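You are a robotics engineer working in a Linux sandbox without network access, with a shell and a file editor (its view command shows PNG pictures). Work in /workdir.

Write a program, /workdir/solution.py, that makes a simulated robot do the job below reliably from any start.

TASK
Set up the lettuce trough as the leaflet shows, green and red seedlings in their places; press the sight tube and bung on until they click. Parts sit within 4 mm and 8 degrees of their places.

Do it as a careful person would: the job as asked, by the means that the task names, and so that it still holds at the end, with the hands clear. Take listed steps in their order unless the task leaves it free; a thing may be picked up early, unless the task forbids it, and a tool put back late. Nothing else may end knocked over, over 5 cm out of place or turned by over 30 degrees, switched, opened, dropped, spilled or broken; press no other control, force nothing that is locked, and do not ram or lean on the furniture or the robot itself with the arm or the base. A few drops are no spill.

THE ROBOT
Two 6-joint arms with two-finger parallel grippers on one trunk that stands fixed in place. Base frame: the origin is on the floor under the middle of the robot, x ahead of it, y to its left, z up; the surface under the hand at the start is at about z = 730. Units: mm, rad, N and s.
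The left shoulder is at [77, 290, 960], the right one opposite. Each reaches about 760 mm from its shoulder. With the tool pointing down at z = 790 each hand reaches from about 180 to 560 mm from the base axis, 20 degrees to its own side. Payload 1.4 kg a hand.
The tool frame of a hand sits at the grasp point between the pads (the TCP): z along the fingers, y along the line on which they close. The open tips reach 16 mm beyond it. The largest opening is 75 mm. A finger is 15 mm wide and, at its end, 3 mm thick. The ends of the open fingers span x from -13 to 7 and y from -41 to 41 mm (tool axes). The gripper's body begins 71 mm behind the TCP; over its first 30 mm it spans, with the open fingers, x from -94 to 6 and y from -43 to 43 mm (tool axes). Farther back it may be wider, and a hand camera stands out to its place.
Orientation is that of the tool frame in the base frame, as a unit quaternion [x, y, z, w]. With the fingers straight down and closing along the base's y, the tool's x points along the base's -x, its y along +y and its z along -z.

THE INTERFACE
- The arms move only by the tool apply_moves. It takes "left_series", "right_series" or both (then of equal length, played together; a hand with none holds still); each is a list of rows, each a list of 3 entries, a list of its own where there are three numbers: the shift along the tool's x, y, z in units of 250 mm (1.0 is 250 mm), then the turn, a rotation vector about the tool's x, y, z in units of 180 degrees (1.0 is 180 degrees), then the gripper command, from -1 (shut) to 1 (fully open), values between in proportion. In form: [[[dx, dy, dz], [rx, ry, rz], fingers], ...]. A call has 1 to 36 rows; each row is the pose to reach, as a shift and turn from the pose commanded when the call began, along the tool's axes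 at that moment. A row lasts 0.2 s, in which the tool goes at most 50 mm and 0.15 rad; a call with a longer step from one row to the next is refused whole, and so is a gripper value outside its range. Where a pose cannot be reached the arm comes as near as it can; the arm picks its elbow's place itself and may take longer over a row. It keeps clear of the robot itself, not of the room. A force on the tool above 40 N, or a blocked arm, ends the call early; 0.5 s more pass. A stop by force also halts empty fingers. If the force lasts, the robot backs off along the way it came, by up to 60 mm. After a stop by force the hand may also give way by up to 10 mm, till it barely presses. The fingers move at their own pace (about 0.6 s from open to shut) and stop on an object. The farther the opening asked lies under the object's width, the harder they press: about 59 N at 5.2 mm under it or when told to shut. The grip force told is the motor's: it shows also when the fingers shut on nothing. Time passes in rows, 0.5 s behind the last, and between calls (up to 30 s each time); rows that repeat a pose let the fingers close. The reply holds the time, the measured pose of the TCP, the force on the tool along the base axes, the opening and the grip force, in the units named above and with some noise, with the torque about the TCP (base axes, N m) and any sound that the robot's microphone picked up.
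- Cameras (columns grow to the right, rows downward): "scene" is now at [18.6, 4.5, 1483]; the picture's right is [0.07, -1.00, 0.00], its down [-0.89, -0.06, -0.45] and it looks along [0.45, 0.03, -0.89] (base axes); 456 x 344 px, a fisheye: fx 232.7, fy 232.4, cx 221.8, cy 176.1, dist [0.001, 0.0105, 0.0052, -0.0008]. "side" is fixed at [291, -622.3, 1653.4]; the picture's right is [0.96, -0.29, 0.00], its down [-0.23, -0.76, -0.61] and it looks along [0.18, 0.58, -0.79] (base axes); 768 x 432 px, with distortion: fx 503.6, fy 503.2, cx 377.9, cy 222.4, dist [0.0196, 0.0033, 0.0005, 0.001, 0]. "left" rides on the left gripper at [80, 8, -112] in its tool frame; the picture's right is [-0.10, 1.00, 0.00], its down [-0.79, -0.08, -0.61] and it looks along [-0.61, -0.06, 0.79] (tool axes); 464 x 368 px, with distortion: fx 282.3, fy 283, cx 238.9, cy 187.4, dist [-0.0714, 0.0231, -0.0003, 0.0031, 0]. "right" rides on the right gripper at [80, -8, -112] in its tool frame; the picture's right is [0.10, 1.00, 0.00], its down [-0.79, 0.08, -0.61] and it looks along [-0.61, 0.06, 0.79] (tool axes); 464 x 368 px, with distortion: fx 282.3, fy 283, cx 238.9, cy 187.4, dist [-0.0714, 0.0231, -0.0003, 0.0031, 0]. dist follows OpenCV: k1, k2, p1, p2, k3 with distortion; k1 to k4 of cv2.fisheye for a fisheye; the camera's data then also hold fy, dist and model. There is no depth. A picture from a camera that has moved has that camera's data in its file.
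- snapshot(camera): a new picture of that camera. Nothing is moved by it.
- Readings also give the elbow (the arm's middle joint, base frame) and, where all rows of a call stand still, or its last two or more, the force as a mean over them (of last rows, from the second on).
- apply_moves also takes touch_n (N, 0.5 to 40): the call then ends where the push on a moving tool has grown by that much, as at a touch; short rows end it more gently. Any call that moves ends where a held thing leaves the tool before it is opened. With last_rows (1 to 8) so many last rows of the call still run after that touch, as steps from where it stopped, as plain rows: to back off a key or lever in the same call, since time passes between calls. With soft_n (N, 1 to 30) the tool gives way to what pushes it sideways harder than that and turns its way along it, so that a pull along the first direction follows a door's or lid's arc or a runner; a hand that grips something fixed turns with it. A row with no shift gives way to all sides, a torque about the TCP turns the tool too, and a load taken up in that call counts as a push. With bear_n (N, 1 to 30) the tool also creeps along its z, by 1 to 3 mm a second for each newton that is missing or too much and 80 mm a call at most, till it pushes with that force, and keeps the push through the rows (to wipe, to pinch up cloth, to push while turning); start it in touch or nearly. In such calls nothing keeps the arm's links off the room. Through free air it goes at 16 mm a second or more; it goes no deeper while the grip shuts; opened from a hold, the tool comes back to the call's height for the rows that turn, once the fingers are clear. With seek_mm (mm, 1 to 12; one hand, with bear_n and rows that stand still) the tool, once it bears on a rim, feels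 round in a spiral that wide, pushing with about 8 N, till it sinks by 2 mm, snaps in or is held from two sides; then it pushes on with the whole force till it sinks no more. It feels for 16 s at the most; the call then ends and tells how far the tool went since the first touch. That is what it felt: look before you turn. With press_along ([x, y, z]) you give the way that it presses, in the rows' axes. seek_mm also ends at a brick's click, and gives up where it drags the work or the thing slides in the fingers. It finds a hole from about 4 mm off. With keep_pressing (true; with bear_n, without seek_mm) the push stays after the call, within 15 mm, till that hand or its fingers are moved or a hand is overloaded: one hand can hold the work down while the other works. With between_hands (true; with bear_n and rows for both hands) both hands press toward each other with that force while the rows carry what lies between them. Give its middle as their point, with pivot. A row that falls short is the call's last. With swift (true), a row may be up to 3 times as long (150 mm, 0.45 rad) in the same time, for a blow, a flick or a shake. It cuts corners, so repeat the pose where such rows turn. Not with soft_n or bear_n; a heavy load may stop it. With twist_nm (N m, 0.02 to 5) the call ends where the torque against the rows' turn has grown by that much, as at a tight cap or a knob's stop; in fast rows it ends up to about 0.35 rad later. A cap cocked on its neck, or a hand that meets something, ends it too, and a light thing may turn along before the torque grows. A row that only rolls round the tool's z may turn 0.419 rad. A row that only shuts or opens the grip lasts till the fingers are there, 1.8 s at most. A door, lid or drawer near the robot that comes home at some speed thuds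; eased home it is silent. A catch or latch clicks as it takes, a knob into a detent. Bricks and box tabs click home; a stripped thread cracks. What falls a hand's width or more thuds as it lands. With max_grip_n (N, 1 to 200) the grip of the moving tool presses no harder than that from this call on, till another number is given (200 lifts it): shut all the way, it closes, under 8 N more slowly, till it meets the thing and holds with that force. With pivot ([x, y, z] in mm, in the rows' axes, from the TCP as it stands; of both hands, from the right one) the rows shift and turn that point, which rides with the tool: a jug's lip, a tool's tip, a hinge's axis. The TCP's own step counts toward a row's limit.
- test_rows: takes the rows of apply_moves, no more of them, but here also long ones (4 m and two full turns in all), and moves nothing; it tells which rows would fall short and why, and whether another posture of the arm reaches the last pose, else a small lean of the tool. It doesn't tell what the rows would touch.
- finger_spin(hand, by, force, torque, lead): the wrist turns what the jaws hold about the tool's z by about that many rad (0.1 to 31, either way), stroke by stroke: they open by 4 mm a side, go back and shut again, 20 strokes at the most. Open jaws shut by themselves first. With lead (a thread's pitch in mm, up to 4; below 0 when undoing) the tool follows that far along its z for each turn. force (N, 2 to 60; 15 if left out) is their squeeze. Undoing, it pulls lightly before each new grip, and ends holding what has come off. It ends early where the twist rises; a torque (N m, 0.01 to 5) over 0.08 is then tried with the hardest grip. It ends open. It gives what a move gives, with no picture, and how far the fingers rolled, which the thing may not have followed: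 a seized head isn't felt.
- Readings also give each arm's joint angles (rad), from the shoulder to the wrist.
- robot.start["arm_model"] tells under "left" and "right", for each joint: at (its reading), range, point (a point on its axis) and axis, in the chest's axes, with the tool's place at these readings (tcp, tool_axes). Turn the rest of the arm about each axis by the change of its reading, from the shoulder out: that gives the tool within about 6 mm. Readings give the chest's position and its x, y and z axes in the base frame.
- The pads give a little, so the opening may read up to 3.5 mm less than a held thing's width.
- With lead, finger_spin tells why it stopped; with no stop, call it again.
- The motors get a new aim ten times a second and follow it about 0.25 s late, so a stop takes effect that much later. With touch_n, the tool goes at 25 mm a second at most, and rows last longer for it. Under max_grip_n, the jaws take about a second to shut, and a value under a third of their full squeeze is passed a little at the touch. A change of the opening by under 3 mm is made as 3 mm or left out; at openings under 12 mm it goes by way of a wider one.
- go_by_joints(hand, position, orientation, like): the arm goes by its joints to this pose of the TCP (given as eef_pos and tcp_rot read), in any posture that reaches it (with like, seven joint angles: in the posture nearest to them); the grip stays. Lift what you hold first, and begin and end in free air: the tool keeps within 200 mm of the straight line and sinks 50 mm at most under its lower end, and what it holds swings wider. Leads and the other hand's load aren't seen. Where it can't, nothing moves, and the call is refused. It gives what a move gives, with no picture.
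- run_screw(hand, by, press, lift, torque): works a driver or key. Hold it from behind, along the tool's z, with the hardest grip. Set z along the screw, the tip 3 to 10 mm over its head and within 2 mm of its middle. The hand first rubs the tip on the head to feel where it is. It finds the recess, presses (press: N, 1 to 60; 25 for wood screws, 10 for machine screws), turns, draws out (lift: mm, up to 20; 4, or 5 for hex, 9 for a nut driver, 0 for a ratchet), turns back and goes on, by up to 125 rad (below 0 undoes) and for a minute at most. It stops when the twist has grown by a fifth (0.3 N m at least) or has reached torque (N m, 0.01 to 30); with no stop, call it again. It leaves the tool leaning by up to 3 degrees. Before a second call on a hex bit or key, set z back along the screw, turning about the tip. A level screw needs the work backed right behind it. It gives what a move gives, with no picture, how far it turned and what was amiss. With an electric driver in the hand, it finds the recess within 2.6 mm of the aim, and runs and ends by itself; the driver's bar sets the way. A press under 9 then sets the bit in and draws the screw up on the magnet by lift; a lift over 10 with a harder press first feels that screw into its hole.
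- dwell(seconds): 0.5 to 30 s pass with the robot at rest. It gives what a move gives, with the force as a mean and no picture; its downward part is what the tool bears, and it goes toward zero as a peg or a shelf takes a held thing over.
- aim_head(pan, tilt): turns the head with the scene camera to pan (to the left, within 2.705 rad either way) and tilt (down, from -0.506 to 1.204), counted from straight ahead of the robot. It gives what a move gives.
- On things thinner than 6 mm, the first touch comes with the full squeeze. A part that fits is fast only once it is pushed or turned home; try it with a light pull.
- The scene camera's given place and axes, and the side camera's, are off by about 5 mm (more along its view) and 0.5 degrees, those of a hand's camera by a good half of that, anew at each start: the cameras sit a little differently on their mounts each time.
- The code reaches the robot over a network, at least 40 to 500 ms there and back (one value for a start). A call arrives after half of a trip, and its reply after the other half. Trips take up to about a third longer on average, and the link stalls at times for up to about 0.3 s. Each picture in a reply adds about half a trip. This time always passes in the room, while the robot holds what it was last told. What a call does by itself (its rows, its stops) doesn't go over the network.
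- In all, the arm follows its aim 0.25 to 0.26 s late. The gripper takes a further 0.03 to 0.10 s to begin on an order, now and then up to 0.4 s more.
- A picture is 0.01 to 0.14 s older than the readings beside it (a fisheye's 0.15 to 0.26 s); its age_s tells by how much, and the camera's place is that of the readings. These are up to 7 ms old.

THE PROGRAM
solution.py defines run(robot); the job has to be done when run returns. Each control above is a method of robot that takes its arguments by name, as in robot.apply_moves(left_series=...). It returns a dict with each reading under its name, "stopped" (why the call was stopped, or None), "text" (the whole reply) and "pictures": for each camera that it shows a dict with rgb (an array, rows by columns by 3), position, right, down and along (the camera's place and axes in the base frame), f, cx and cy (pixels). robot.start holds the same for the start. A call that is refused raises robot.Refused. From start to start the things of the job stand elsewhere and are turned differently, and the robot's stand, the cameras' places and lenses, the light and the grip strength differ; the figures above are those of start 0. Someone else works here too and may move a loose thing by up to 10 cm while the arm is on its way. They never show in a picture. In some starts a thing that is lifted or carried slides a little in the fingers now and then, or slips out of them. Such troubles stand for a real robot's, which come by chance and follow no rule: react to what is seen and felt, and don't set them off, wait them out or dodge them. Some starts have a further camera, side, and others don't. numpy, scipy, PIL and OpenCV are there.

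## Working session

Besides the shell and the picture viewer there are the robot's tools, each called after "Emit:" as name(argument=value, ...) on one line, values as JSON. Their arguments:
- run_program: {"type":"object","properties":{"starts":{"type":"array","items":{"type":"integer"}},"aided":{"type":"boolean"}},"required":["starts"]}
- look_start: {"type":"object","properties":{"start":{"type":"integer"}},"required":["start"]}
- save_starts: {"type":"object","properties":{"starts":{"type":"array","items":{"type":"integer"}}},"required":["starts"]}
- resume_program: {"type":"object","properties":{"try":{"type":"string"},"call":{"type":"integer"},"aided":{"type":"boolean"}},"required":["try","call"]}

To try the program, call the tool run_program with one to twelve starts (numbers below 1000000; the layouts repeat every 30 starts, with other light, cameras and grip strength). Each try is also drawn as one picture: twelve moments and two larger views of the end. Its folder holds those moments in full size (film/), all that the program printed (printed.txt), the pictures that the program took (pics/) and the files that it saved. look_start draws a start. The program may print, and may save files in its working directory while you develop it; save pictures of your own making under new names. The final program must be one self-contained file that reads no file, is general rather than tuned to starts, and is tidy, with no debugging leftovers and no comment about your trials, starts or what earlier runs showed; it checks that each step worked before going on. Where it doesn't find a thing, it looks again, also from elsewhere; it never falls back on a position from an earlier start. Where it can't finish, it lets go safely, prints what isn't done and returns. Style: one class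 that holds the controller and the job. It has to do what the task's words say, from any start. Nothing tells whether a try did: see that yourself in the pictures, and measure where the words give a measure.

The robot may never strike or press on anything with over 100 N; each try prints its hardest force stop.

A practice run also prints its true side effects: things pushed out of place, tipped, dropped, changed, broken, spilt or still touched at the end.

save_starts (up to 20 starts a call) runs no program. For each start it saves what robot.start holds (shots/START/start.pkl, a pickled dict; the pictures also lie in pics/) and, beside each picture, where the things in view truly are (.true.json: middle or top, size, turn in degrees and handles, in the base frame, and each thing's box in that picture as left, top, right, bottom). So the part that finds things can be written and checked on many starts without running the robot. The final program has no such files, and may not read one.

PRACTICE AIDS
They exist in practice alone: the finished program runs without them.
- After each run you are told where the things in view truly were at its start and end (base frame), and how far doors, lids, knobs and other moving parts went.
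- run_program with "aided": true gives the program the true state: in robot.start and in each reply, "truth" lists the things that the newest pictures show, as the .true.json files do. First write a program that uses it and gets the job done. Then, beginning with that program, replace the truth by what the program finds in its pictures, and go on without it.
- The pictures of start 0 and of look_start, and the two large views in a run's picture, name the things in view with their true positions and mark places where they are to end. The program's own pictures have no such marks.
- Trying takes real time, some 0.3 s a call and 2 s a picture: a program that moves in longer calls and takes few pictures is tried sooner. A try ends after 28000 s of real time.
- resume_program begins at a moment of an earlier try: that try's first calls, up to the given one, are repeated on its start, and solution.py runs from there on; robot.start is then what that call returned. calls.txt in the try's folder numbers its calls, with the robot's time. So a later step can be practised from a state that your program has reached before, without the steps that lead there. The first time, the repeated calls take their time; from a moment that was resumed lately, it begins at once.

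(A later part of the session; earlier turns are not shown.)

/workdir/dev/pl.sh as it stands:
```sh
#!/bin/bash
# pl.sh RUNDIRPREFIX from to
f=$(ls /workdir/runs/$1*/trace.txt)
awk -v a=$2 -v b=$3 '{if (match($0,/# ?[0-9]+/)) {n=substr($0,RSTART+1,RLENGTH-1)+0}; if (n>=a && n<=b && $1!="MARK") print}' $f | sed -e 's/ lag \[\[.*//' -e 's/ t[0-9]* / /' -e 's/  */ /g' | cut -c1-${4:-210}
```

```bash
cd /workdir/dev; cat ../runs/057_start50/printed.txt; ./pl.sh 057_start50 24 64 200
```

```text
SUM lid 1.0/0 float1 27.5/57 cup6 2.2/0 red3 2.2/0 green3 2.2/0 tube1 1.4/0
 real 871 sim 657 calls 307
#24 look right jump [ 0.7 -0.4 0.7] 0.1 | float true [ 157. -235. 44.] tilt 0 err [-0.2 -1. 0. ] lean 0.0
#25 fingers (0, 40) w 5.0 f 34.8
#26 slide right off [-1.4 -0.1 -5.6] F [-0.3, -0.1, -0.5] w 5.0
#27 look right jump [0.1 0.2 0.2] 0.1 floa58:0.97 | float true [ 156. -237. 68.] tilt 1 err [-1.4 -0.9 0.9] lean 1.5
#28 travel right [521.4 -95.7 850.5] off [-4. -0. -3.6] w 5.0
#29 look right jump [ 0.4 0.1 -0.1] 0.3 floa52:0.96 seed8:0.62 | float true [ 27. -120. 74.] tilt 0 err [-0.5 0.5 -0.1] lean 0.6
#29 misfit float [-3.9 -1.7 25.9] lean 0.6 
#30 settle right off [-0.3 0.4 -0.8] ang 0.2
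#31 look right jump [ 0.3 -0.1 0. ] 0.1 floa47:0.98 seed9:0.56 | float true [ 30. -118. 65.] tilt 1 err [-0.3 0.3 -0.2] lean 0.2
#31 misfit float [-0.4 0.2 16.8] lean 0.2 
#32 slide right off [-1.2 0.1 0. ] F [-1.9, -0.6, 1.2] w 5.0
#33 look right jump [-0. 0.1 0.1] 0.1 floa34:1.00 seed16:0.62 | float true [ 29. -118. 48.] tilt 0 err [-0.4 -0.3 0.5] lean 0.4
#33 misfit float [-1.6 -0.5 0.5] lean 0.4 
#34 fingers (19, 40) w 18.9 f 0.1
#35 slide right off [-1.1 -0.5 -3.1] F [-1.5, -0.4, 0.3] w 18.9
#36 look right jump [ 0.8 0.6 -0.1] 0.1 | float true [ 29. -118. 48.] tilt 0 err [ 0.6 0.1 -0.1] lean 0.1
#36 misfit float [-0.4 0.1 -0.1] lean 0.1 
#36 ==== END 0 OK
#36 ==== STEP 1 lid None [ 0. 0. 61.5]
#36 PLAN lid [672.1 21.3 739. ] yaw -1 tilt 53 room 11 real 119
#37 travel right [ 429.1 -148.5 907.4] off [0.5 1.2 0.4] w 75.0
#38 travel left [663.8 21.5 829.8] off [-2.4 1.3 -1.3] w 75.0
#39 look right jump [ 0.7 -0.2 0.6] 0.2 trou109:0.68 fing55:0.82 fing70:0.94 | lid true [174. 0. 16.] tilt 0 err [ 1.2 -0.3 0.5] lean 0.0
#40 look left jump [-6.3 -2.1 2.6] 1.0 fing63:0.98 fing68:1.00 | lid true [174. 0. 16.] tilt 0 err [-0.9 0.7 0.5] lean 0.0
#41 slide left off [-3.1 0.7 -2.2] F [-2.7, 2.3, 0.8] w 75.0
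#42 look right jump [ 0.7 -0. 0. ] 0.1 trou111:0.62 fing56:0.91 fing70:0.94 | lid true [174. 0. 16.] tilt 0 err [-0.8 0.9 0.5] lean 0.0
#43 look left jump [ 0.4 -0.1 0.3] 0.1 | lid true [174. 0. 16.] tilt 0 err [-0.8 0.9 0.5] lean 0.0
#44 fingers (0, 200) w 69.4 f 57.3
#45 slide left off [ 0.2 -0.1 -2.9] F [-0.6, 1.4, -3.3] w 69.4
#46 look right jump [ 0.7 0.2 -0.2] 0.1 trou109:0.58 lid49:0.96 cup4:0.75 fing56:0.88 fing70:0.91 | lid true [174. 2. 42.] tilt 0 err [-1.2 0.5 0.9] lean 0.6
#47 look left jump [ 0.9 -0.2 0.1] 0.1 | lid true [174. 2. 42.] tilt 0 err [-0.3 0.4 1. ] lean 0.6
#48 travel left [488.4 25.2 864.5] off [-1.5 0.3 -0.6] w 69.4
#49 look right jump [0.7 0. 0.9] 0.1 trou84:0.58 floa17:0.35 lid153:0.98 fing39:0.74 fing70:0.97 | lid true [ 3. 2. 118.] tilt 1 err [-0.9 -0.4 0.7] lean 0.8
#50 look left jump [1.3 0.6 1.5] 0.3 trou9:0.78 floa27:0.15 lid166:0.88 | lid true [ 3. 2. 118.] tilt 1 err [0.5 0.2 1.1] lean 0.8
#50 misfit lid [ 3.7 2.1 41.1] lean 0.8 yaw -0.0
#51 settle left off [-0. -0. 0.2] ang 0.2
#52 look right jump [ 0.5 0.4 -0.1] 0.1 trou83:0.53 floa13:0.31 lid164:0.98 fing39:0.79 fing70:0.97 | lid true [ 1. 1. 112.] tilt 0 err [-0.9 -1. 0.3] lean 0.0
#53 look left jump [1.4 0.5 0.7] 0.1 trou17:0.71 floa28:0.34 lid166:0.92 | lid true [ 1. 1. 112.] tilt 0 err [ 0.4 -0.6 1.1] lean 0.1
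#53 misfit lid [ 1.5 0.4 35.1] lean 0.1 yaw -0.2
#54 slide left off [1.1 0.5 3.6] F [-0.1, 0.2, -1.1] w 69.4
#55 look right jump [ 0.6 0.3 -0.9] 0.1 lid184:0.97 fing34:0.71 fing70:0.97 trou71:0.73 floa4:0.00 | lid true [ 2. 1. 82.] tilt 1 err [2.8 0.2 0.1] lean 0.6
#56 look left jump [0.9 0.1 0.5] 0.1 trou7:0.00 floa9:0.00 lid163:0.98 | lid true [ 2. 1. 82.] tilt 1 err [3.7 0.4 0.8] lean 0.7
#56 misfit lid [5.8 1.5 4.8] lean 0.7 yaw -0.5
#57 rubbed
#58 look right jump [ 0.4 0.4 -0.3] 0.1 trou70:0.63 floa6:0.00 lid186:0.97 fing32:0.69 fing70:0.97 | lid true [-1. 1. 78.] tilt 0 err [ 0.7 -0.1 0. ] lean 0.2
#59 look left jump [0.8 0. 0.4] 0.1 floa7:0.00 lid163:0.98 | lid true [-1. 1. 78.] tilt 0 err [ 1.5 -0.1 0.3] lean 0.2
#59 misfit lid [0.5 0.9 0.3] lean 0.2 yaw 0.2
#60 fingers (75.0, 200) w 75.0 f 0.1
#61 slide left off [ 0. -0.3 -1.3] F [0.8, -0.8, 0.7] w 75.0
#62 look right jump [ 0.4 0.3 -0.2] 0.1 trou70:0.56 floa5:0.00 fing37:0.89 fing70:0.97 | lid true [-1. 1. 77.] tilt 0 err [ 0.8 -0.8 0.9] lean 0.1
#63 look left jump [ 0.8 -0.2 -0.5] 0.1 floa7:0.00 fing63:0.92 fing68:0.99 | lid true [-1. 1. 77.] tilt 0 err [ 0.8 -0.8 0.9] lean 0.1
#63 misfit lid [-0.2 0.2 -0.1] lean 0.1 yaw 0.0
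#63 ==== END 1 OK
#63 ==== STEP 2 cup None [ 44. -48. -23.]
#63 PLAN cup [480.7 261.1 737.5] yaw 7 tilt 35 room 12 real 199
#64 travel right [ 260. -450. 977.5] off [-1.5 1.2 1.7] w 75.0
```

```bash
cd /workdir/dev; cat src/00_head* src/10_geom*
```

```text
"""Sets up the lettuce trough: float, lid, net cups, seedlings, bung and sight tube.

One Kalman filter holds the places of all things together with the errors of both arms and of the
cameras. Every picture corrects it by matching the outlines of the parts. Units: mm, rad, N.
"""
from contextlib import suppress
from itertools import product
from types import SimpleNamespace as Record

import cv2
import numpy as np
from scipy.spatial import ConvexHull
from scipy.spatial.transform import Rotation

# The robot. Lists run over the six joints that turn, from the shoulder to the wrist.
TABLE_HEIGHT = 730.0
JOINTS = [0, 1, 3, 4, 5, 6]
STIFFNESS = np.array([80.0, 80.0, 80.0, 10.0, 10.0, 10.0]) * 1000   # N mm per rad
FRICTION = np.array([7.5, 24.0, 15.0, 15.0, 12.0, 11.0]) / 1000     # first guess of a moving joint's lag
RUN_UP = np.array([8.0, 16.0, 14.0, 16.0, 12.0, 12.0]) / 1000       # shortest stroke that ends cleanly
DRIFT = np.array([2.0, 3.0, 3.0, 4.0, 4.0, 4.0]) / 1000             # a reading's error that changes with posture
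MID_POSTURE = np.array([0.0, 0.8, 1.3, 0.5, 1.57, 0.0])
STRAIGHTEST_ELBOW, EASY_ELBOW = 0.55, 1.1
TURNS = np.radians([0, 12, -12, 24, -24, 36, -36, 50, -50])   # of a hand, away from its arm's line
SIDE_TILTS = np.radians([44, 48, 38, -32, -28, -36, -24, 30, 20, 10, 0, -10, -17])   # of a hand on a lying part
# Looking down on these points, to the left and to the right, covers all that the hands reach.
SEARCH_POINTS = [(590, 270), (470, 300), (420, 420), (510, 100), (300, 270), (300, 80)]
WIDEST = 75.0
FINGERTIP, PAD = np.array([6.0, 0.0, 15.0]), np.array([0.0, 0.0, 10.0])
# Cuts through a finger: z, x of its far edge and its thickness. Its near edge is at x = 7.
FINGER = np.array([[15, -3.5, 2.8], [5, -13, 4.5], [-13, -25, 7.3], [-38, -42, 18], [-54, -44, 25], [-64, -44, 25]])
# The fingers' outlines as the right hand's camera sees them, y counted from the pad.
FINGER_OUTLINES = {
    1: [[7.4, 24.3, -63.5], [6.2, 25.5, -54.6], [6.8, 7.4, -12.9], [6.6, 2.8, 14.1], [6.2, 0.2, 14.5],
        [-3.4, 0, 14], [-12.9, 0, 5], [-28.2, 0, -17.1], [-42.3, 0, -38.5]],
    -1: [[-38.1, 0, -36], [-27.7, 0, -17.4], [-13.9, 0, 5.2], [-3.5, 0, 14.8], [6.4, 0, 14.4],
         [6.4, -2.6, 14.2], [7.1, -7.1, -13.5], [7, -22.2, -49.6], [7, -22.9, -54.4], [5.9, -23.7, -71]]}

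# The kit. The frame of a part lies in the middle of its foot; trough and lid have the fittings at -y.
MAT_THICKNESS = 9.0
RIM_HEIGHT, LID_SEAT, FLOOR_HEIGHT, RING_HEIGHT = 66.5, 61.5, 4.0, 14.5
PLATE_BOTTOM, PLATE_TOP, SPIGOT_TOP = 6.0, 10.0, 17.0
CUP_SHOULDER, CUP_FLOOR, CUP_TOP = 33.0, 2.0, 44.0
BUNG_SHOULDER, TUBE_SEAT = 7.5, 11.0
CUP_HOLES = [(x, y) for x in (44.0, -44.0) for y in (108.0, 30.0, -48.0)]
FILL_HOLE, SPIGOT = (-30.0, -118.0), (30.0, -118.0)
PLANTING = ["red", "green", "red", "green", "red", "green"]   # the leaflet's view from above, as CUP_HOLES
# Taking: the fingertips hover, then go to the height bite, give or take play; there the part has that width.
# The grip is a force; without one the part is soft and only just pinched.
# Placing: with its foot at entry above the seat, and within tolerance of its axis, a part meets its opening.
# It is let go at release above the seat, or at most drop higher. Fallen over, its axis leans by lying.
FIELDS = "count height radius weight hover bite play width grip entry tolerance release drop lying".split()
PARTS = {kind: Record(**dict(zip(FIELDS, values))) for kind, values in {
    "float": (1, 88, 13, 0.1, 45, 62, 7, 6, 40, 10.5, 2.0, 0, 6, 1.57),
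    "lid": (1, 33, 82, 2.6, 62, 15, 6, 70, 200, 27, 2.0, 0, 2, None),
    "cup": (6, 44, 25, 0.1, 35, 29, 4.5, 50, 10, 33, 3.5, 7, 7, 1.35),
    "seedling": (6, 77, 16, 0.1, 58, 34, 4, 32, None, 42, 3.5, 15, 6, 1.5),
    "bung": (1, 20, 18, 0.1, 35, 11, 2, 36, 200, 7.5, 1.8, 0, 4.5, None),
    "tube": (1, 45, 13, 0.1, 40, 22, 6, 25, 45, 7, 1.8, 0, 4.5, 1.57)}.items()}
# Holds on a lying part: how far along it, the width there, and the closing line's turn from straight across.
# The first serves to stand the part up, the others only to fetch it nearer.
LYING_HOLDS = {"seedling": [(41, 32, 0)], "cup": [(36, 50, 0)], "tube": [(29, 25, 0), (22.5, 45, np.pi / 2)],
               "float": [(69, 6, 0), (16, 26, 0)] + [(60, 6, turn) for turn in (0.4, -0.4, 0.8, -0.8)]}
SMALL_PARTS = ("seedling", "cup", "bung", "float", "tube")
PRESSES = [(6, 12), (17,), (21,), (25, 29, 33, 33)]   # N, row by row; each group is followed by listening

# Colours as (brightness, red - green, blue - green) of log values, relative to the mat.
WHITE, BLACK, SOIL = (0.35, 0.16, -0.05), (-1.2, 0.09, 0.02), (-1.15, 0.38, -0.31)
ORANGE, BLUE, SCARLET = (-0.15, 0.58, -0.9), (-0.18, -0.28, 0.5), (-0.64, 1.0, -0.08)
SLATE = (-0.55, 0.02, 0.12)
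LEAVES = {"red": (-1.2, 0.7, -0.08), "green": (-0.9, -0.22, -0.8)}
# Mixes of red, green and blue in which a part stands out from what lies behind it.
LIGHTER, DARKER = (0.34, 0.33, 0.33), (-0.34, -0.33, -0.33)
REDDER, BLUER, YELLOWER = (1.0, -0.5, -0.5), (-0.7, -0.3, 1.0), (0.7, 0.0, -0.7)
BROWNER, PURPLER = (0.2, -0.5, -0.7), (0.25, -2.0, 1.55)
WARMER, COOLER = (1.5, -0.7, -0.3), (-1.5, 0.6, 0.9)


def rot(vector):
    return cv2.Rodrigues(np.asarray(vector, float))[0]


def rotvec(matrix):
    return Rotation.from_matrix(matrix).as_rotvec()


def pose(position=(0, 0, 0), axes=np.eye(3)):
    place = np.eye(4)
    place[:3, :3], place[:3, 3] = axes, position
    return place


def nudge(step):
    return pose(step[:3], rot(step[3:]))


def inverse(place):
    return pose(-place[:3, :3].T @ place[:3, 3], place[:3, :3].T)


def carry(place, points):
    return np.asarray(points) @ place[:3, :3].T + place[:3, 3]


def raised(place, height):
    return pose([0, 0, height]) @ place


def between(start, end, share):
    turn = rotvec(start[:3, :3].T @ end[:3, :3])
    return pose(start[:3, 3] + share * (end[:3, 3] - start[:3, 3]), start[:3, :3] @ rot(share * turn))


def apart(start, end):
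    """Distance and angle between two poses."""
    return np.linalg.norm(end[:3, 3] - start[:3, 3]), np.linalg.norm(rotvec(start[:3, :3].T @ end[:3, :3]))


def lean(place):
    return np.arccos(np.clip(place[2, 2], -1, 1))


def heading(place):
    return np.arctan2(-place[0, 1], place[1, 1])


def hand_axes(yaw, tilt):
    """Tool axes with a level closing line and the fingers leaning ahead by tilt."""
    return rot([0, 0, yaw]) @ rot([0, -tilt, 0]) @ np.diag([-1.0, 1.0, -1.0])


def twists(place):
    """Turns a small step in a frame's own axes into a motion (v, w) that moves a point X by v + w x X."""
    axes = place[:3, :3]
    return np.block([[axes, np.cross(place[:3, 3], axes.T).T], [np.zeros((3, 3)), axes]])


def unit(vectors):
    return vectors / (np.linalg.norm(vectors, axis=-1, keepdims=True) + 1e-12)


def forward(arm, joints):
    """The tool's pose at these joint angles, with a point on each joint's axis and that axis."""
    link, points, axes = np.eye(4), [], []
    for point, axis, angle in zip(arm.points, arm.axes, joints - arm.at):
        points.append(carry(link, point))
        axes.append(link[:3, :3] @ axis)
        turn = rot(axis * angle)
        link = link @ pose(point - turn @ point, turn)
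    return link @ arm.home, np.array(points), np.array(axes)


def backward(arm, goal, joints):
    """Joint angles near the given ones that put the tool at goal, and by how far they miss it."""
    for _ in range(30):
        tool, points, axes = forward(arm, joints)
        error = np.r_[goal[:3, 3] - tool[:3, 3], 200 * rotvec(goal[:3, :3] @ tool[:3, :3].T)]
        if np.abs(error).max() < 0.02:
            break
        slope = np.c_[np.cross(axes, tool[:3, 3] - points), 200 * axes].T
        step = np.linalg.solve(slope.T @ slope + 20 * np.eye(6), slope.T @ error)
        joints = np.clip(joints + step * min(1, 0.3 / np.abs(step).max()), arm.lowest, arm.highest)
    return joints, np.linalg.norm(error)


def weight_torques(arm, joints):
    """Rough torque of the arm's own weight on each joint, in N m."""
    tool, points, axes = forward(arm, joints)
    middles = np.vstack([points[0], (points[1:4] + points[2:5]) / 2, points[5], points[5] + 50 * tool[:3, 2]])
    weights = np.outer([0, 1.5, 1.0, 0.45, 0.4, 0.6], [0, 0, -9.81e-3])
    return np.array([axes[j] @ np.cross(middles[j:] - points[j], weights[j:]).sum(0) for j in range(6)])


def circle(radius, z, centre=(0, 0), corners=24):
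    angles = np.arange(corners) * 2 * np.pi / corners
    radius *= 1 + (np.pi / corners) ** 2 / 3
    return np.c_[centre[0] + radius * np.cos(angles), centre[1] + radius * np.sin(angles), np.full(corners, z)]


def lathe(*profile, centre=(0, 0), corners=24):
    return np.vstack([circle(radius, z, centre, corners) for radius, z in profile])


def lattice(*axes):
    return np.stack(np.meshgrid(*axes, indexing="ij"), -1).reshape(-1, len(axes)).astype(float)


def rectangle(x, y, z):
    return np.array([[x, y, z], [x, -y, z], [-x, -y, z], [-x, y, z]], float)


def solid(points, cue=None, colour=None, hollow=False, clear=False, bare=()):
    """A convex piece. With a cue its outline is looked for, leaving out its bare ends (-1 the foot, 1 the top).

    A hollow piece neither hides nor blocks; against a clear one the outlines of the others still show.
    """
    hull = ConvexHull(points)
    faces, corner = np.nonzero(hull.neighbors > np.arange(len(hull.simplices))[:, None])
    centre = points.mean(0)
    return Record(points=points, cue=cue, colour=colour, hollow=hollow, clear=clear, centre=centre,
                  radius=np.linalg.norm(points - centre, axis=1).max(),
                  faces=hull.equations, planes=np.unique(hull.equations.round(3), axis=0),
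                  middles=points[hull.simplices].mean(1), bare=np.isin(hull.equations[:, 2].round(3), bare),
                  sides=np.c_[faces, hull.neighbors[faces, corner]],
                  starts=points[hull.simplices[faces, (corner + 1) % 3]],
                  ends=points[hull.simplices[faces, (corner + 2) % 3]])


def outside(piece, points):
    """How far points lie outside a solid."""
    return (points @ piece.planes[:, :3].T + piece.planes[:, 3]).max(1)


def rim(points, cue, wall=0.0, wall_weight=0.3):
    """A level edge that runs with the material on its right, above a wall of that height."""
    return Record(starts=points, ends=np.roll(points, -1, 0), cue=cue, wall=wall, wall_weight=wall_weight)


def shape(solids=(), rims=(), lines=(), slack=0.25, dark=False):
    """Slack is how far the real outline may lie from this one. Dark shapes show no edge against each other."""
    return Record(solids=solids, rims=rims, lines=lines, slack=slack, dark=dark)


def kit_shapes():
    plate = PLATE_TOP - PLATE_BOTTOM
    holes = [circle(22.3, PLATE_TOP, hole) for hole in CUP_HOLES] + [circle(14, PLATE_TOP, FILL_HOLE)]
    tub = np.vstack([rectangle(x - inset, y - inset, z) for x, y in ((79.5, 144.5), (74.5, 149.5))
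                     for inset, z in ((2.5, 0), (0, 2.5), (0, RIM_HEIGHT))])
    walls = [lattice((k * 77, k * 80), (-146, 146), (0, RIM_HEIGHT)) for k in (-1, 1)]
    walls += [lattice((-76, 76), (k * 147, k * 150), (0, RIM_HEIGHT)) for k in (-1, 1)]
    return {
        "mat": shape([solid(lattice((-169.5, 169.5), (-429, 429), (-MAT_THICKNESS, 0)), hollow=True)],
                     [rim(rectangle(169.5, 429, 0), COOLER, 2, 0.3)], slack=1.0),
        "trough": shape([solid(tub, PURPLER, SLATE, hollow=True), *map(solid, walls),
                         solid(lathe((18, FLOOR_HEIGHT), (18, RING_HEIGHT), centre=SPIGOT), LIGHTER, hollow=True)],
                        [rim(circle(14, RING_HEIGHT, SPIGOT), LIGHTER, 0, 0)], slack=0.35),
        "lid": shape([solid(lattice((-82, 82), (-152, 152), (PLATE_BOTTOM, PLATE_TOP))),
                      solid(lattice((-5, 5), (-35, 35), (PLATE_TOP, 33))),
                      solid(lathe((9, PLATE_TOP), (9, SPIGOT_TOP), centre=SPIGOT, corners=12))],
                     [rim(edge, LIGHTER, plate) for edge in holes + [rectangle(82, 152, PLATE_TOP)]]
                     + [rim(circle(5.6, SPIGOT_TOP, SPIGOT), LIGHTER, 0, 0.5)]),
        "float": shape([solid(lathe((11.9, 0), (12.9, 1), (12.9, 29), (10.9, 31)), WARMER, WHITE),
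                        solid(lathe((2.9, 31), (2.9, 83.5), (0.8, 87.5), corners=12), REDDER, SCARLET)]),
        "cup": shape([solid(lathe((25.1, CUP_SHOULDER), (25.1, CUP_TOP - 1), (24.1, CUP_TOP)), DARKER, BLACK),
                      solid(lathe((16.8, 0), (21, CUP_SHOULDER)), DARKER, BLACK)], dark=True),
        "seedling": shape([solid(lathe((12.4, 0), (13.2, 1.5), (16, 42), (16, 48), (13, 51)), BROWNER, SOIL),
                           solid(lathe((5, 52), (15, 59), (15, 68), (5, 77), corners=8))], slack=0.4, dark=True),
        "planted": shape([solid(lathe((13.3, 0), (16, 47.5))),
                          solid(lathe((5, 49), (17, 58), (17, 70), (5, 79), corners=8))], dark=True),
        "bung": shape([solid(lathe((18.1, BUNG_SHOULDER), (18.1, 18), (16.1, 20)), YELLOWER, ORANGE),
                       solid(lathe((13, 0), (13, BUNG_SHOULDER)))]),
        "tube": shape([solid(lathe((12, 39.5), (12, 43), (10.2, 45)), BLUER, BLUE, bare=[-1]),
                       solid(lathe((12.2, 0), (12.2, 6)), BLUER, bare=[-1, 1]),
                       solid(lathe((11.4, 6), (11.4, 39.5)), clear=True)]),
    }


def resting(form, spot, yaw, pitch):
    """The pose of a part that rests on a level surface, with the middle of its first piece over a spot."""
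    axes = rot([0, 0, yaw]) @ rot([0, pitch, 0])
    lowest = min((piece.points @ axes[2]).min() for piece in form.solids)
    return pose(spot - np.r_[(axes @ form.solids[0].centre)[:2], lowest], axes)


def finger_points(sign):
    return np.array([[x, sign * y, z] for z, far, thick in FINGER for x in (7, far) for y in (0, thick)])


def hand_cloud(opening):
    """Balls (x, y, z, radius) over a hand's surface; the fingertips, which work close to things, count less."""
    balls = []
    for z in (15, 5, -5, -15, -27, -40, -54):
        far, thick = (np.interp(-z, -FINGER[:, 0], FINGER[:, k]) for k in (1, 2))
        sides = [sign * (opening / 2 + y) for sign in (1, -1) for y in (0, thick)]
        balls += [[*point, -6 if z > 0 else 0] for point in lattice(np.linspace(7, far, 3), sides, [z])]
    balls += [[*point, 0] for point in lattice((7, -25, -60, -94), np.linspace(-62, 62, 9), (-64, -82, -100))]
    balls += [[-44, 0, z, 40] for z in (-120, -160, -200)] + [[x, 0, -119, 9] for x in range(0, 80, 12)]
    return np.array(balls + [[86, y, -120, 17] for y in (-7, 7)], float)


def outline(form, eye, gap):
    """Points on a shape's outline as seen from eye, about gap (rad) apart, or None if it shows none."""
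    pieces = [(line[:-1], line[1:], DARKER, 1.0, 0) for line in form.lines]
    for index, piece in enumerate(form.solids):
        if piece.cue is not None:
            front = ((piece.faces @ np.r_[eye, 1] > 0) & ~piece.bare)[piece.sides]
            border = front[:, 0] != front[:, 1]
            starts, ends = piece.starts[border], piece.ends[border]
            inner = piece.middles[piece.sides[front & border[:, None]]]
            flip = (np.cross(starts - eye, ends - eye) * (inner - eye)).sum(1, keepdims=True) < 0
            pieces.append((np.where(flip, ends, starts), np.where(flip, starts, ends), piece.cue, 1.0, index))
    for index, edge in enumerate(form.rims, len(form.solids)):
        if eye[2] > edge.starts[0, 2] + 5:
            outward = unit(np.cross([0, 0, 1], edge.ends - edge.starts))
            walled = (outward * unit(eye - edge.starts)).sum(1) > 0.1
            # Close by, the foot of the wall shows as an edge of its own; from afar it blurs with the top.
            close = edge.wall > 0.8 * gap * np.linalg.norm(eye - edge.starts, axis=1).min()
            drop = [0, 0, edge.wall if close else edge.wall / 2]
            pieces.append((edge.starts[~walled], edge.ends[~walled], edge.cue, 1.0, index))
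            pieces.append((edge.starts[walled] - drop, edge.ends[walled] - drop, edge.cue, edge.wall_weight, index))
    columns = []
    for starts, ends, cue, weight, index in pieces:
        if len(starts) and weight:
            lengths = np.linalg.norm(unit(starts - eye) - unit(ends - eye), axis=1) + 1e-9
            count = max(4, int(lengths.sum() / gap))
            along = np.interp((np.arange(count) + 0.5) / count * lengths.sum(), np.r_[0, lengths.cumsum()],
                              np.arange(len(lengths) + 1))
            k = along.astype(int)
            columns.append((starts[k] + (along - k)[:, None] * (ends - starts)[k], unit(ends - starts)[k],
                            np.tile(cue, (count, 1)), np.full(count, weight), np.full(count, index)))
    if not columns:
        return None
    return Record(**dict(zip(("points", "tangents", "cues", "weights", "pieces"), map(np.concatenate, zip(*columns)))))


def subset(edges, keep):
    return Record(**{name: column[keep] for name, column in vars(edges).items()})


def crossed(piece, eye, points, grow, beyond):
    """Which rays from the eye enter a solid, grown by a margin, before they are that far beyond their point."""
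    lengths = np.linalg.norm(points - eye, axis=1)
    rays = (points - eye) / lengths[:, None]
    offset = piece.centre - eye
    hit = offset @ offset - (rays @ offset) ** 2 < (piece.radius + grow) ** 2
    if hit.any():
        slopes = rays[hit] @ piece.planes[:, :3].T
        steps = (grow - piece.planes @ np.r_[eye, 1]) / np.where(slopes == 0, 1e-12, slopes)
        enter, leave = np.where(slopes < 0, steps, 0).max(1), np.where(slopes >= 0, steps, 1e9).min(1)
        hit[hit] = (enter < leave) & (enter < lengths[hit] + beyond)
    return hit


def project(picture, points):
    """Pixels of points given in the camera's axes."""
    depth = np.maximum(points[..., 2], 1.0)
    x, y, d = points[..., 0] / depth, points[..., 1] / depth, picture["dist"]
    r2 = x * x + y * y
    if picture["model"] == "fisheye":
        radius = np.sqrt(r2) + 1e-12
        angle = np.arctan(radius)
        scale = angle * np.polyval([*d[::-1], 1], angle ** 2) / radius
        u, v = x * scale, y * scale
    else:
        scale = 1 + r2 * (d[0] + r2 * (d[1] + r2 * d[4]))
        u = x * scale + 2 * d[2] * x * y + d[3] * (r2 + 2 * x * x)
        v = y * scale + d[2] * (r2 + 2 * y * y) + 2 * d[3] * x * y
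    return np.stack([picture["f"] * u + picture["cx"], picture["fy"] * v + picture["cy"]], -1)


def framed(picture, points, border=4):
    pixels = project(picture, points)
    size = np.array(picture["rgb"].shape[1::-1])
    inside = ((pixels > border) & (pixels < size - 1 - border)).all(-1)
    return inside & (points[..., 2] > 25) & (np.hypot(points[..., 0], points[..., 1]) < 1.5 * points[..., 2])


def given_pose(picture):
    axes = np.array([picture["right"], picture["down"], picture["along"]]).T
    return pose(picture["position"], Rotation.from_matrix(axes).as_matrix())


def sample(image, pixels):
    grid = np.atleast_2d(pixels[..., 0]).astype(np.float32), np.atleast_2d(pixels[..., 1]).astype(np.float32)
    return cv2.remap(image, *grid, cv2.INTER_LINEAR, borderMode=cv2.BORDER_REPLICATE).reshape(*pixels.shape[:-1], -1)


def tone(logs):
    return np.stack([logs.mean(-1), logs[..., 0] - logs[..., 1], logs[..., 2] - logs[..., 1]], -1)


def likeness(tones, colour):
    spread = np.array([0.3, 0.12, 0.15]) + 0.3 * np.abs(colour)
    return np.exp(-0.5 * (((tones - colour) / spread) ** 2).sum(-1))


def contrast(view, pixels, normals, cues, half=1.5):
    """How well the picture shows an edge at these pixels, from -0.3 to 1."""
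    step = sample(view.logs, pixels - half * normals) - sample(view.logs, pixels + half * normals)
    return np.clip((step * cues).sum(-1) / 0.25, -0.3, 1)


def find_edges(view, pixels, normals, cues, reach):
    """The offset of the best edge along each normal, within its reach, and that edge's strength."""
    steps = np.arange(-reach.max() - 1.5, reach.max() + 1.6, 0.5)
    line = pixels[:, None] + steps[:, None] * normals[:, None]
    across = (normals[:, ::-1] * [-1, 1])[:, None]
    profile = sum(sample(view.image, line + k * across) for k in (-1, 0, 1)) / 3
    value = (profile * cues[:, None]).sum(2)
    slope = (value[:, :-4] - value[:, 4:] + value[:, 1:-3] - value[:, 3:-1]) / 2
    strength, steps = slope / (profile.mean(2)[:, 2:-2] + 20), steps[2:-2]
    score = (np.minimum(strength, 0.25) + 0.3 * strength) * np.exp(-0.5 * (steps / reach[:, None]) ** 2)
    peak = (slope[:, 1:-1] >= slope[:, :-2]) & (slope[:, 1:-1] > slope[:, 2:]) & (abs(steps[1:-1]) <= reach[:, None])
    best, rows = np.where(peak, score[:, 1:-1], -1).argmax(1) + 1, np.arange(len(pixels))
    before, top, after = (slope[rows, best + k] for k in (-1, 0, 1))
    offset = steps[best] + 0.5 * np.clip(0.5 * (before - after) / np.minimum(before - 2 * top + after, -1e-6), -1, 1)
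    return offset, np.where(peak[rows, best - 1], strength[rows, best], 0)
```

```bash
cd /workdir/dev; cat src/40_move*
```

```text
    # ---- Moving

    def note(self, reply):
        self.reading = reply
        self.snapped |= any(line.startswith("heard") and ("snap" in line or "click" in line)
                            for line in reply["text"].splitlines())
        for arm in (self.left, self.right):
            axes = Rotation.from_quat(reply[arm.side + "_tcp_rot"]).as_matrix()
            rough = np.array(reply[arm.side + "_joint angles"])[JOINTS]
            arm.joints = backward(arm, pose(reply[arm.side + "_eef_pos"], axes), rough)[0]
            arm.width, arm.squeeze = reply[arm.side + "_gripper_width"], reply[arm.side + "_grasp_force"]

    def send(self, arm, commands, give=40, **options):
        """Runs through commanded tool poses, one a row where the steps allow.

        False if the call was stopped, or if the hand ends farther than give (mm) from its command.
        """
        poses = []
        for start, end in zip([arm.command] + commands, commands):
            distance, angle = apart(start, end)
            count = 1 + int(max(distance / 48, angle / 0.145))
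            poses += [between(start, end, (k + 1) / count) for k in range(count)]
        while poses:
            steps = [inverse(arm.command) @ place for place in poses[:36]]
            rows = [[(step[:3, 3] / 250).tolist(), (rotvec(step[:3, :3]) / np.pi).tolist(),
                     2 * arm.opening / WIDEST - 1] for step in steps]
            self.note(self.robot.apply_moves(**{arm.side + "_series": rows}, **options))
            if self.reading["stopped"]:
                for either in (self.left, self.right):
                    either.command = forward(either, either.joints)[0]
                return False
            arm.command, poses = poses[len(steps) - 1], poses[36:]
            if apart(arm.command, forward(arm, arm.joints)[0])[0] > give:
                self.go_by_joints(arm, raised(forward(arm, arm.joints)[0], 15))
                return False
        return True

    def go_by_joints(self, arm, command):
        """Goes to a pose given outright, so that the commanded pose is known afterwards."""
        self.note(self.robot.go_by_joints(hand=arm.side, position=command[:3, 3].tolist(),
                                          orientation=Rotation.from_matrix(command[:3, :3]).as_quat().tolist(),
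                                          like=list(self.reading[arm.side + "_joint angles"])))
        arm.command = command

    def joints_for(self, arm, place, near, spare=0.05):
        """The readings at which the hand truly is at this place, or None unless each joint has that much to spare."""
        goal = inverse(self.foot(arm)) @ place @ inverse(nudge(self.state[arm.tool_errors]))
        true, miss = backward(arm, goal, near)
        joints = true - (self.joint_terms(arm, near, np.zeros(6)) * self.state[arm.joint_errors]).sum(0)
        joints = true - (self.joint_terms(arm, joints, np.zeros(6)) * self.state[arm.joint_errors]).sum(0)
        inside = (joints > arm.lowest + spare).all() and (joints < arm.highest - spare).all()
        return joints if miss < 0.5 and inside and joints[2] > STRAIGHTEST_ELBOW else None

    def tool_at(self, arm, joints):
        """Where the hand truly is at these readings."""
        true = joints + (self.joint_terms(arm, joints, np.zeros(6)) * self.state[arm.joint_errors]).sum(0)
        return self.foot(arm) @ forward(arm, true)[0] @ nudge(self.state[arm.tool_errors])

    def reaches(self, arm, place, spare=0.05):
        return self.joints_for(arm, place, MID_POSTURE, spare) is not None

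    def within_reach(self, arm, place, near):
        """The joints for this place, which is drawn toward the shoulder as far as it takes to reach it."""
        inward = 4 * unit((arm.points[1] - place[:3, 3]) * [1, 1, 0])
        for steps in range(40):
            joints = self.joints_for(arm, pose(steps * inward) @ place, near)
            if joints is not None:
                return joints
        raise RuntimeError(f"the {arm.side} hand can't reach {place[:3, 3].round()}")

    def follow(self, arm, path, push=None, **options):
        """Moves through joint readings. The commands lead by what friction takes, and ease off at the end.

        A push (N) is a force that the hand keeps up on the way; without one, the lags are learnt from the result.
        """
        anchor, lead, stroke, idle, commands = arm.joints, np.zeros(6), np.zeros(6), np.zeros(6), []
        middle, half = arm.lag.mean(0), (arm.lag[1] - arm.lag[0]) / 2
        force = np.array([0, 0, PARTS[arm.held.kind].weight if arm.held else 0]) + (0 if push is None else push)
        for joints in path:
            step = np.where(abs(joints - anchor) > 0.002, joints - anchor, 0)
            stroke = np.where((step != 0) & (step * lead <= 0), 0, stroke) + abs(step)
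            lead, idle = np.where(step != 0, np.sign(step), lead), np.where(step != 0, 0, idle + 1)
            anchor = anchor + step
            tool, points, axes = forward(arm, joints)
            rest = joints + middle + np.cross(axes, carry(tool, FINGERTIP) - points) @ force / STIFFNESS
            commands.append(rest + lead * half)
        arm.way = np.where(lead == 0, arm.way, lead)
        if not self.send(arm, [forward(arm, joints)[0] for joints in commands + commands[-1:] * 2 + [rest]], **options):
            return False
        if push is None:
            clean, slots = (stroke > 0.9 * RUN_UP) & (idle < 2), ((lead > 0).astype(int), np.arange(6))
            arm.strokes[slots] += clean
            miss = np.clip(path[-1] - arm.joints, -0.015, 0.015)
            arm.lag[slots] += clean * miss / np.minimum(arm.strokes[slots] + 3, 12)
        return True

    def settle(self, arm, goal):
        """Comes down on a place exactly: each joint that has to move ends on a stroke too long to stick in."""
        height = np.clip(self.place(arm)[2, 3] - goal[2, 3], 14, 70)
        above = self.within_reach(arm, raised(goal, height), arm.joints)
        end = self.within_reach(arm, goal, arm.joints)
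        sinks, backlash = abs(end - above) > 0.004, self.state[arm.joint_errors[3]]
        way = np.sign(np.where(sinks, end - above, end - arm.joints))
        right = ~sinks & (abs(end - arm.way * backlash - arm.joints) < 0.0012)
        end = np.where(right, arm.joints, end - way * backlash)
        start = np.where(right, end, end - way * np.maximum(abs(end - above), RUN_UP))
        path = [(arm.joints + start) / 2, start, start] + list(np.linspace(start, end, 3 + int(height / 14))[1:])
        return self.follow(arm, path)

    def slide(self, arm, goal, pace=12.0, push=None):
        """Moves the hand straight to a place, by pace (mm) a row."""
        start, path = self.place(arm), [arm.joints]
        count = 1 + int(apart(start, goal)[0] / pace)
        for k in range(count):
            path.append(self.within_reach(arm, between(start, goal, (k + 1) / count), path[-1]))
        way = np.where(abs(path[-1] - arm.joints) > 0.004, np.sign(path[-1] - arm.joints), arm.way)
        return self.follow(arm, [joints - way * self.state[arm.joint_errors[3]] for joints in path[1:]], push)

    def obstacles(self, *spared):
        return [(inverse(self.place(thing)), piece) for thing in self.known() if thing not in spared
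                and not thing.parent.side for piece in thing.form.solids if thing is self.mat or not piece.hollow]

    def clearance(self, obstacles, balls, place):
        """The least gap between balls that ride with a place and the bare table or the obstacles."""
        points = carry(place, balls[:, :3])
        gap = (points[:, 2] - balls[:, 3]).min() - self.place(self.table)[2, 3] + MAT_THICKNESS
        for into, piece in obstacles:
            if gap < 0:
                break
            local = carry(into, points)
            near = np.linalg.norm(local - piece.centre, axis=1) - balls[:, 3] < piece.radius + 25
            if near.any():
                gap = min(gap, (outside(piece, local[near]) - balls[near, 3]).min())
        return gap

    def route(self, arm, goal, margin):
        """Joints for a way up, across at the lowest height that is clear of everything, and down to goal."""
        start, obstacles, balls = self.place(arm), self.obstacles(), hand_cloud(max(arm.opening, arm.width))
        balls[:, 3] = np.maximum(balls[:, 3], 0)
        if arm.held:
            points = lattice(np.linspace(-82, 82, 15), np.linspace(-152, 152, 27), [0]) if arm.held is self.lid \
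                else np.vstack([piece.points[::2] for piece in arm.held.form.solids])
            points = carry(inverse(start) @ self.place(arm.held), points)
            balls = np.vstack([balls, np.c_[points, np.zeros(len(points))]])
        for level in min(start[2, 3], goal[2, 3]) + np.arange(0, 200, 10):
            rise, fall = self.climb(arm, start, arm.joints, level), self.climb(arm, goal, MID_POSTURE, level)
            ends = [self.tool_at(arm, joints[-1]) for joints in (rise, fall)]
            distance, angle = apart(*ends)
            count = 3 + int(max(distance / 26, angle / 0.08, abs(fall[-1] - rise[-1]).max() / 0.11))
            shares = (1 - np.cos(np.linspace(0, np.pi, count))) / 2
            across = [rise[-1] + share * (fall[-1] - rise[-1]) for share in shares]
            if all(self.clearance(obstacles, balls, self.tool_at(arm, joints)) > margin for joints in across):
                break
        return rise[1:] + across + fall[::-1]

    def climb(self, arm, place, near, level):
        """Joints from a place straight up to a level, or as high as the arm gets."""
        height, path = max(level - place[2, 3], 0), [self.within_reach(arm, place, near)]
        with suppress(RuntimeError):
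            for up in np.linspace(0, height, 2 + int(height / 20))[1:]:
                path.append(self.within_reach(arm, raised(place, up), path[-1]))
        return path

    def travel(self, arm, goal):
        """Goes to a place; after a stop, by a higher way. It ends early where the part in the hand is gone."""
        for margin in np.array([30, 40, 55, 55]) + 100 * (self.trough.lost or self.lid.lost):
            arrived = self.follow(arm, self.route(arm, goal, margin))
            if arrived or arm.held and not self.grips(arm):
                return
        raise RuntimeError(f"the way of the {arm.side} hand is blocked")

    def set_fingers(self, arm, opening, grip=200):
        arm.opening = opening
        return self.send(arm, [arm.command] * 2, max_grip_n=grip)

    def arms_for(self, point):
        """Both arms, first the one that is better placed for this point."""
        return (self.left, self.right) if point[1] > -100 else (self.right, self.left)

    def bearing(self, arm, point):
        return np.arctan2(*(point[:2] - arm.points[0, :2])[::-1])

    def viewpoint(self, arm, point, distance, slope, yaw=None):
        """The place of the hand from which its camera sees a point just below the fingertips."""
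        axes = hand_axes(self.bearing(arm, point) if yaw is None else yaw, 1.1 - slope)
        return pose(point - axes @ (arm.camera.base[:3, 3] + distance * np.array([-0.45, 0, 0.89])), axes)

    def rest_place(self, arm):
        return pose([260, arm.sign * 450, self.place(self.table)[2, 3] + 240], hand_axes(0, 0))

    def park(self, arm):
        if apart(self.place(arm), self.rest_place(arm))[0] > 60:
            self.travel(arm, self.rest_place(arm))

    def wake(self):
        """Takes both hands out of the head's view."""
        for arm in (self.left, self.right):
            self.go_by_joints(arm, self.rest_place(arm))
            self.look(arm.camera)
```

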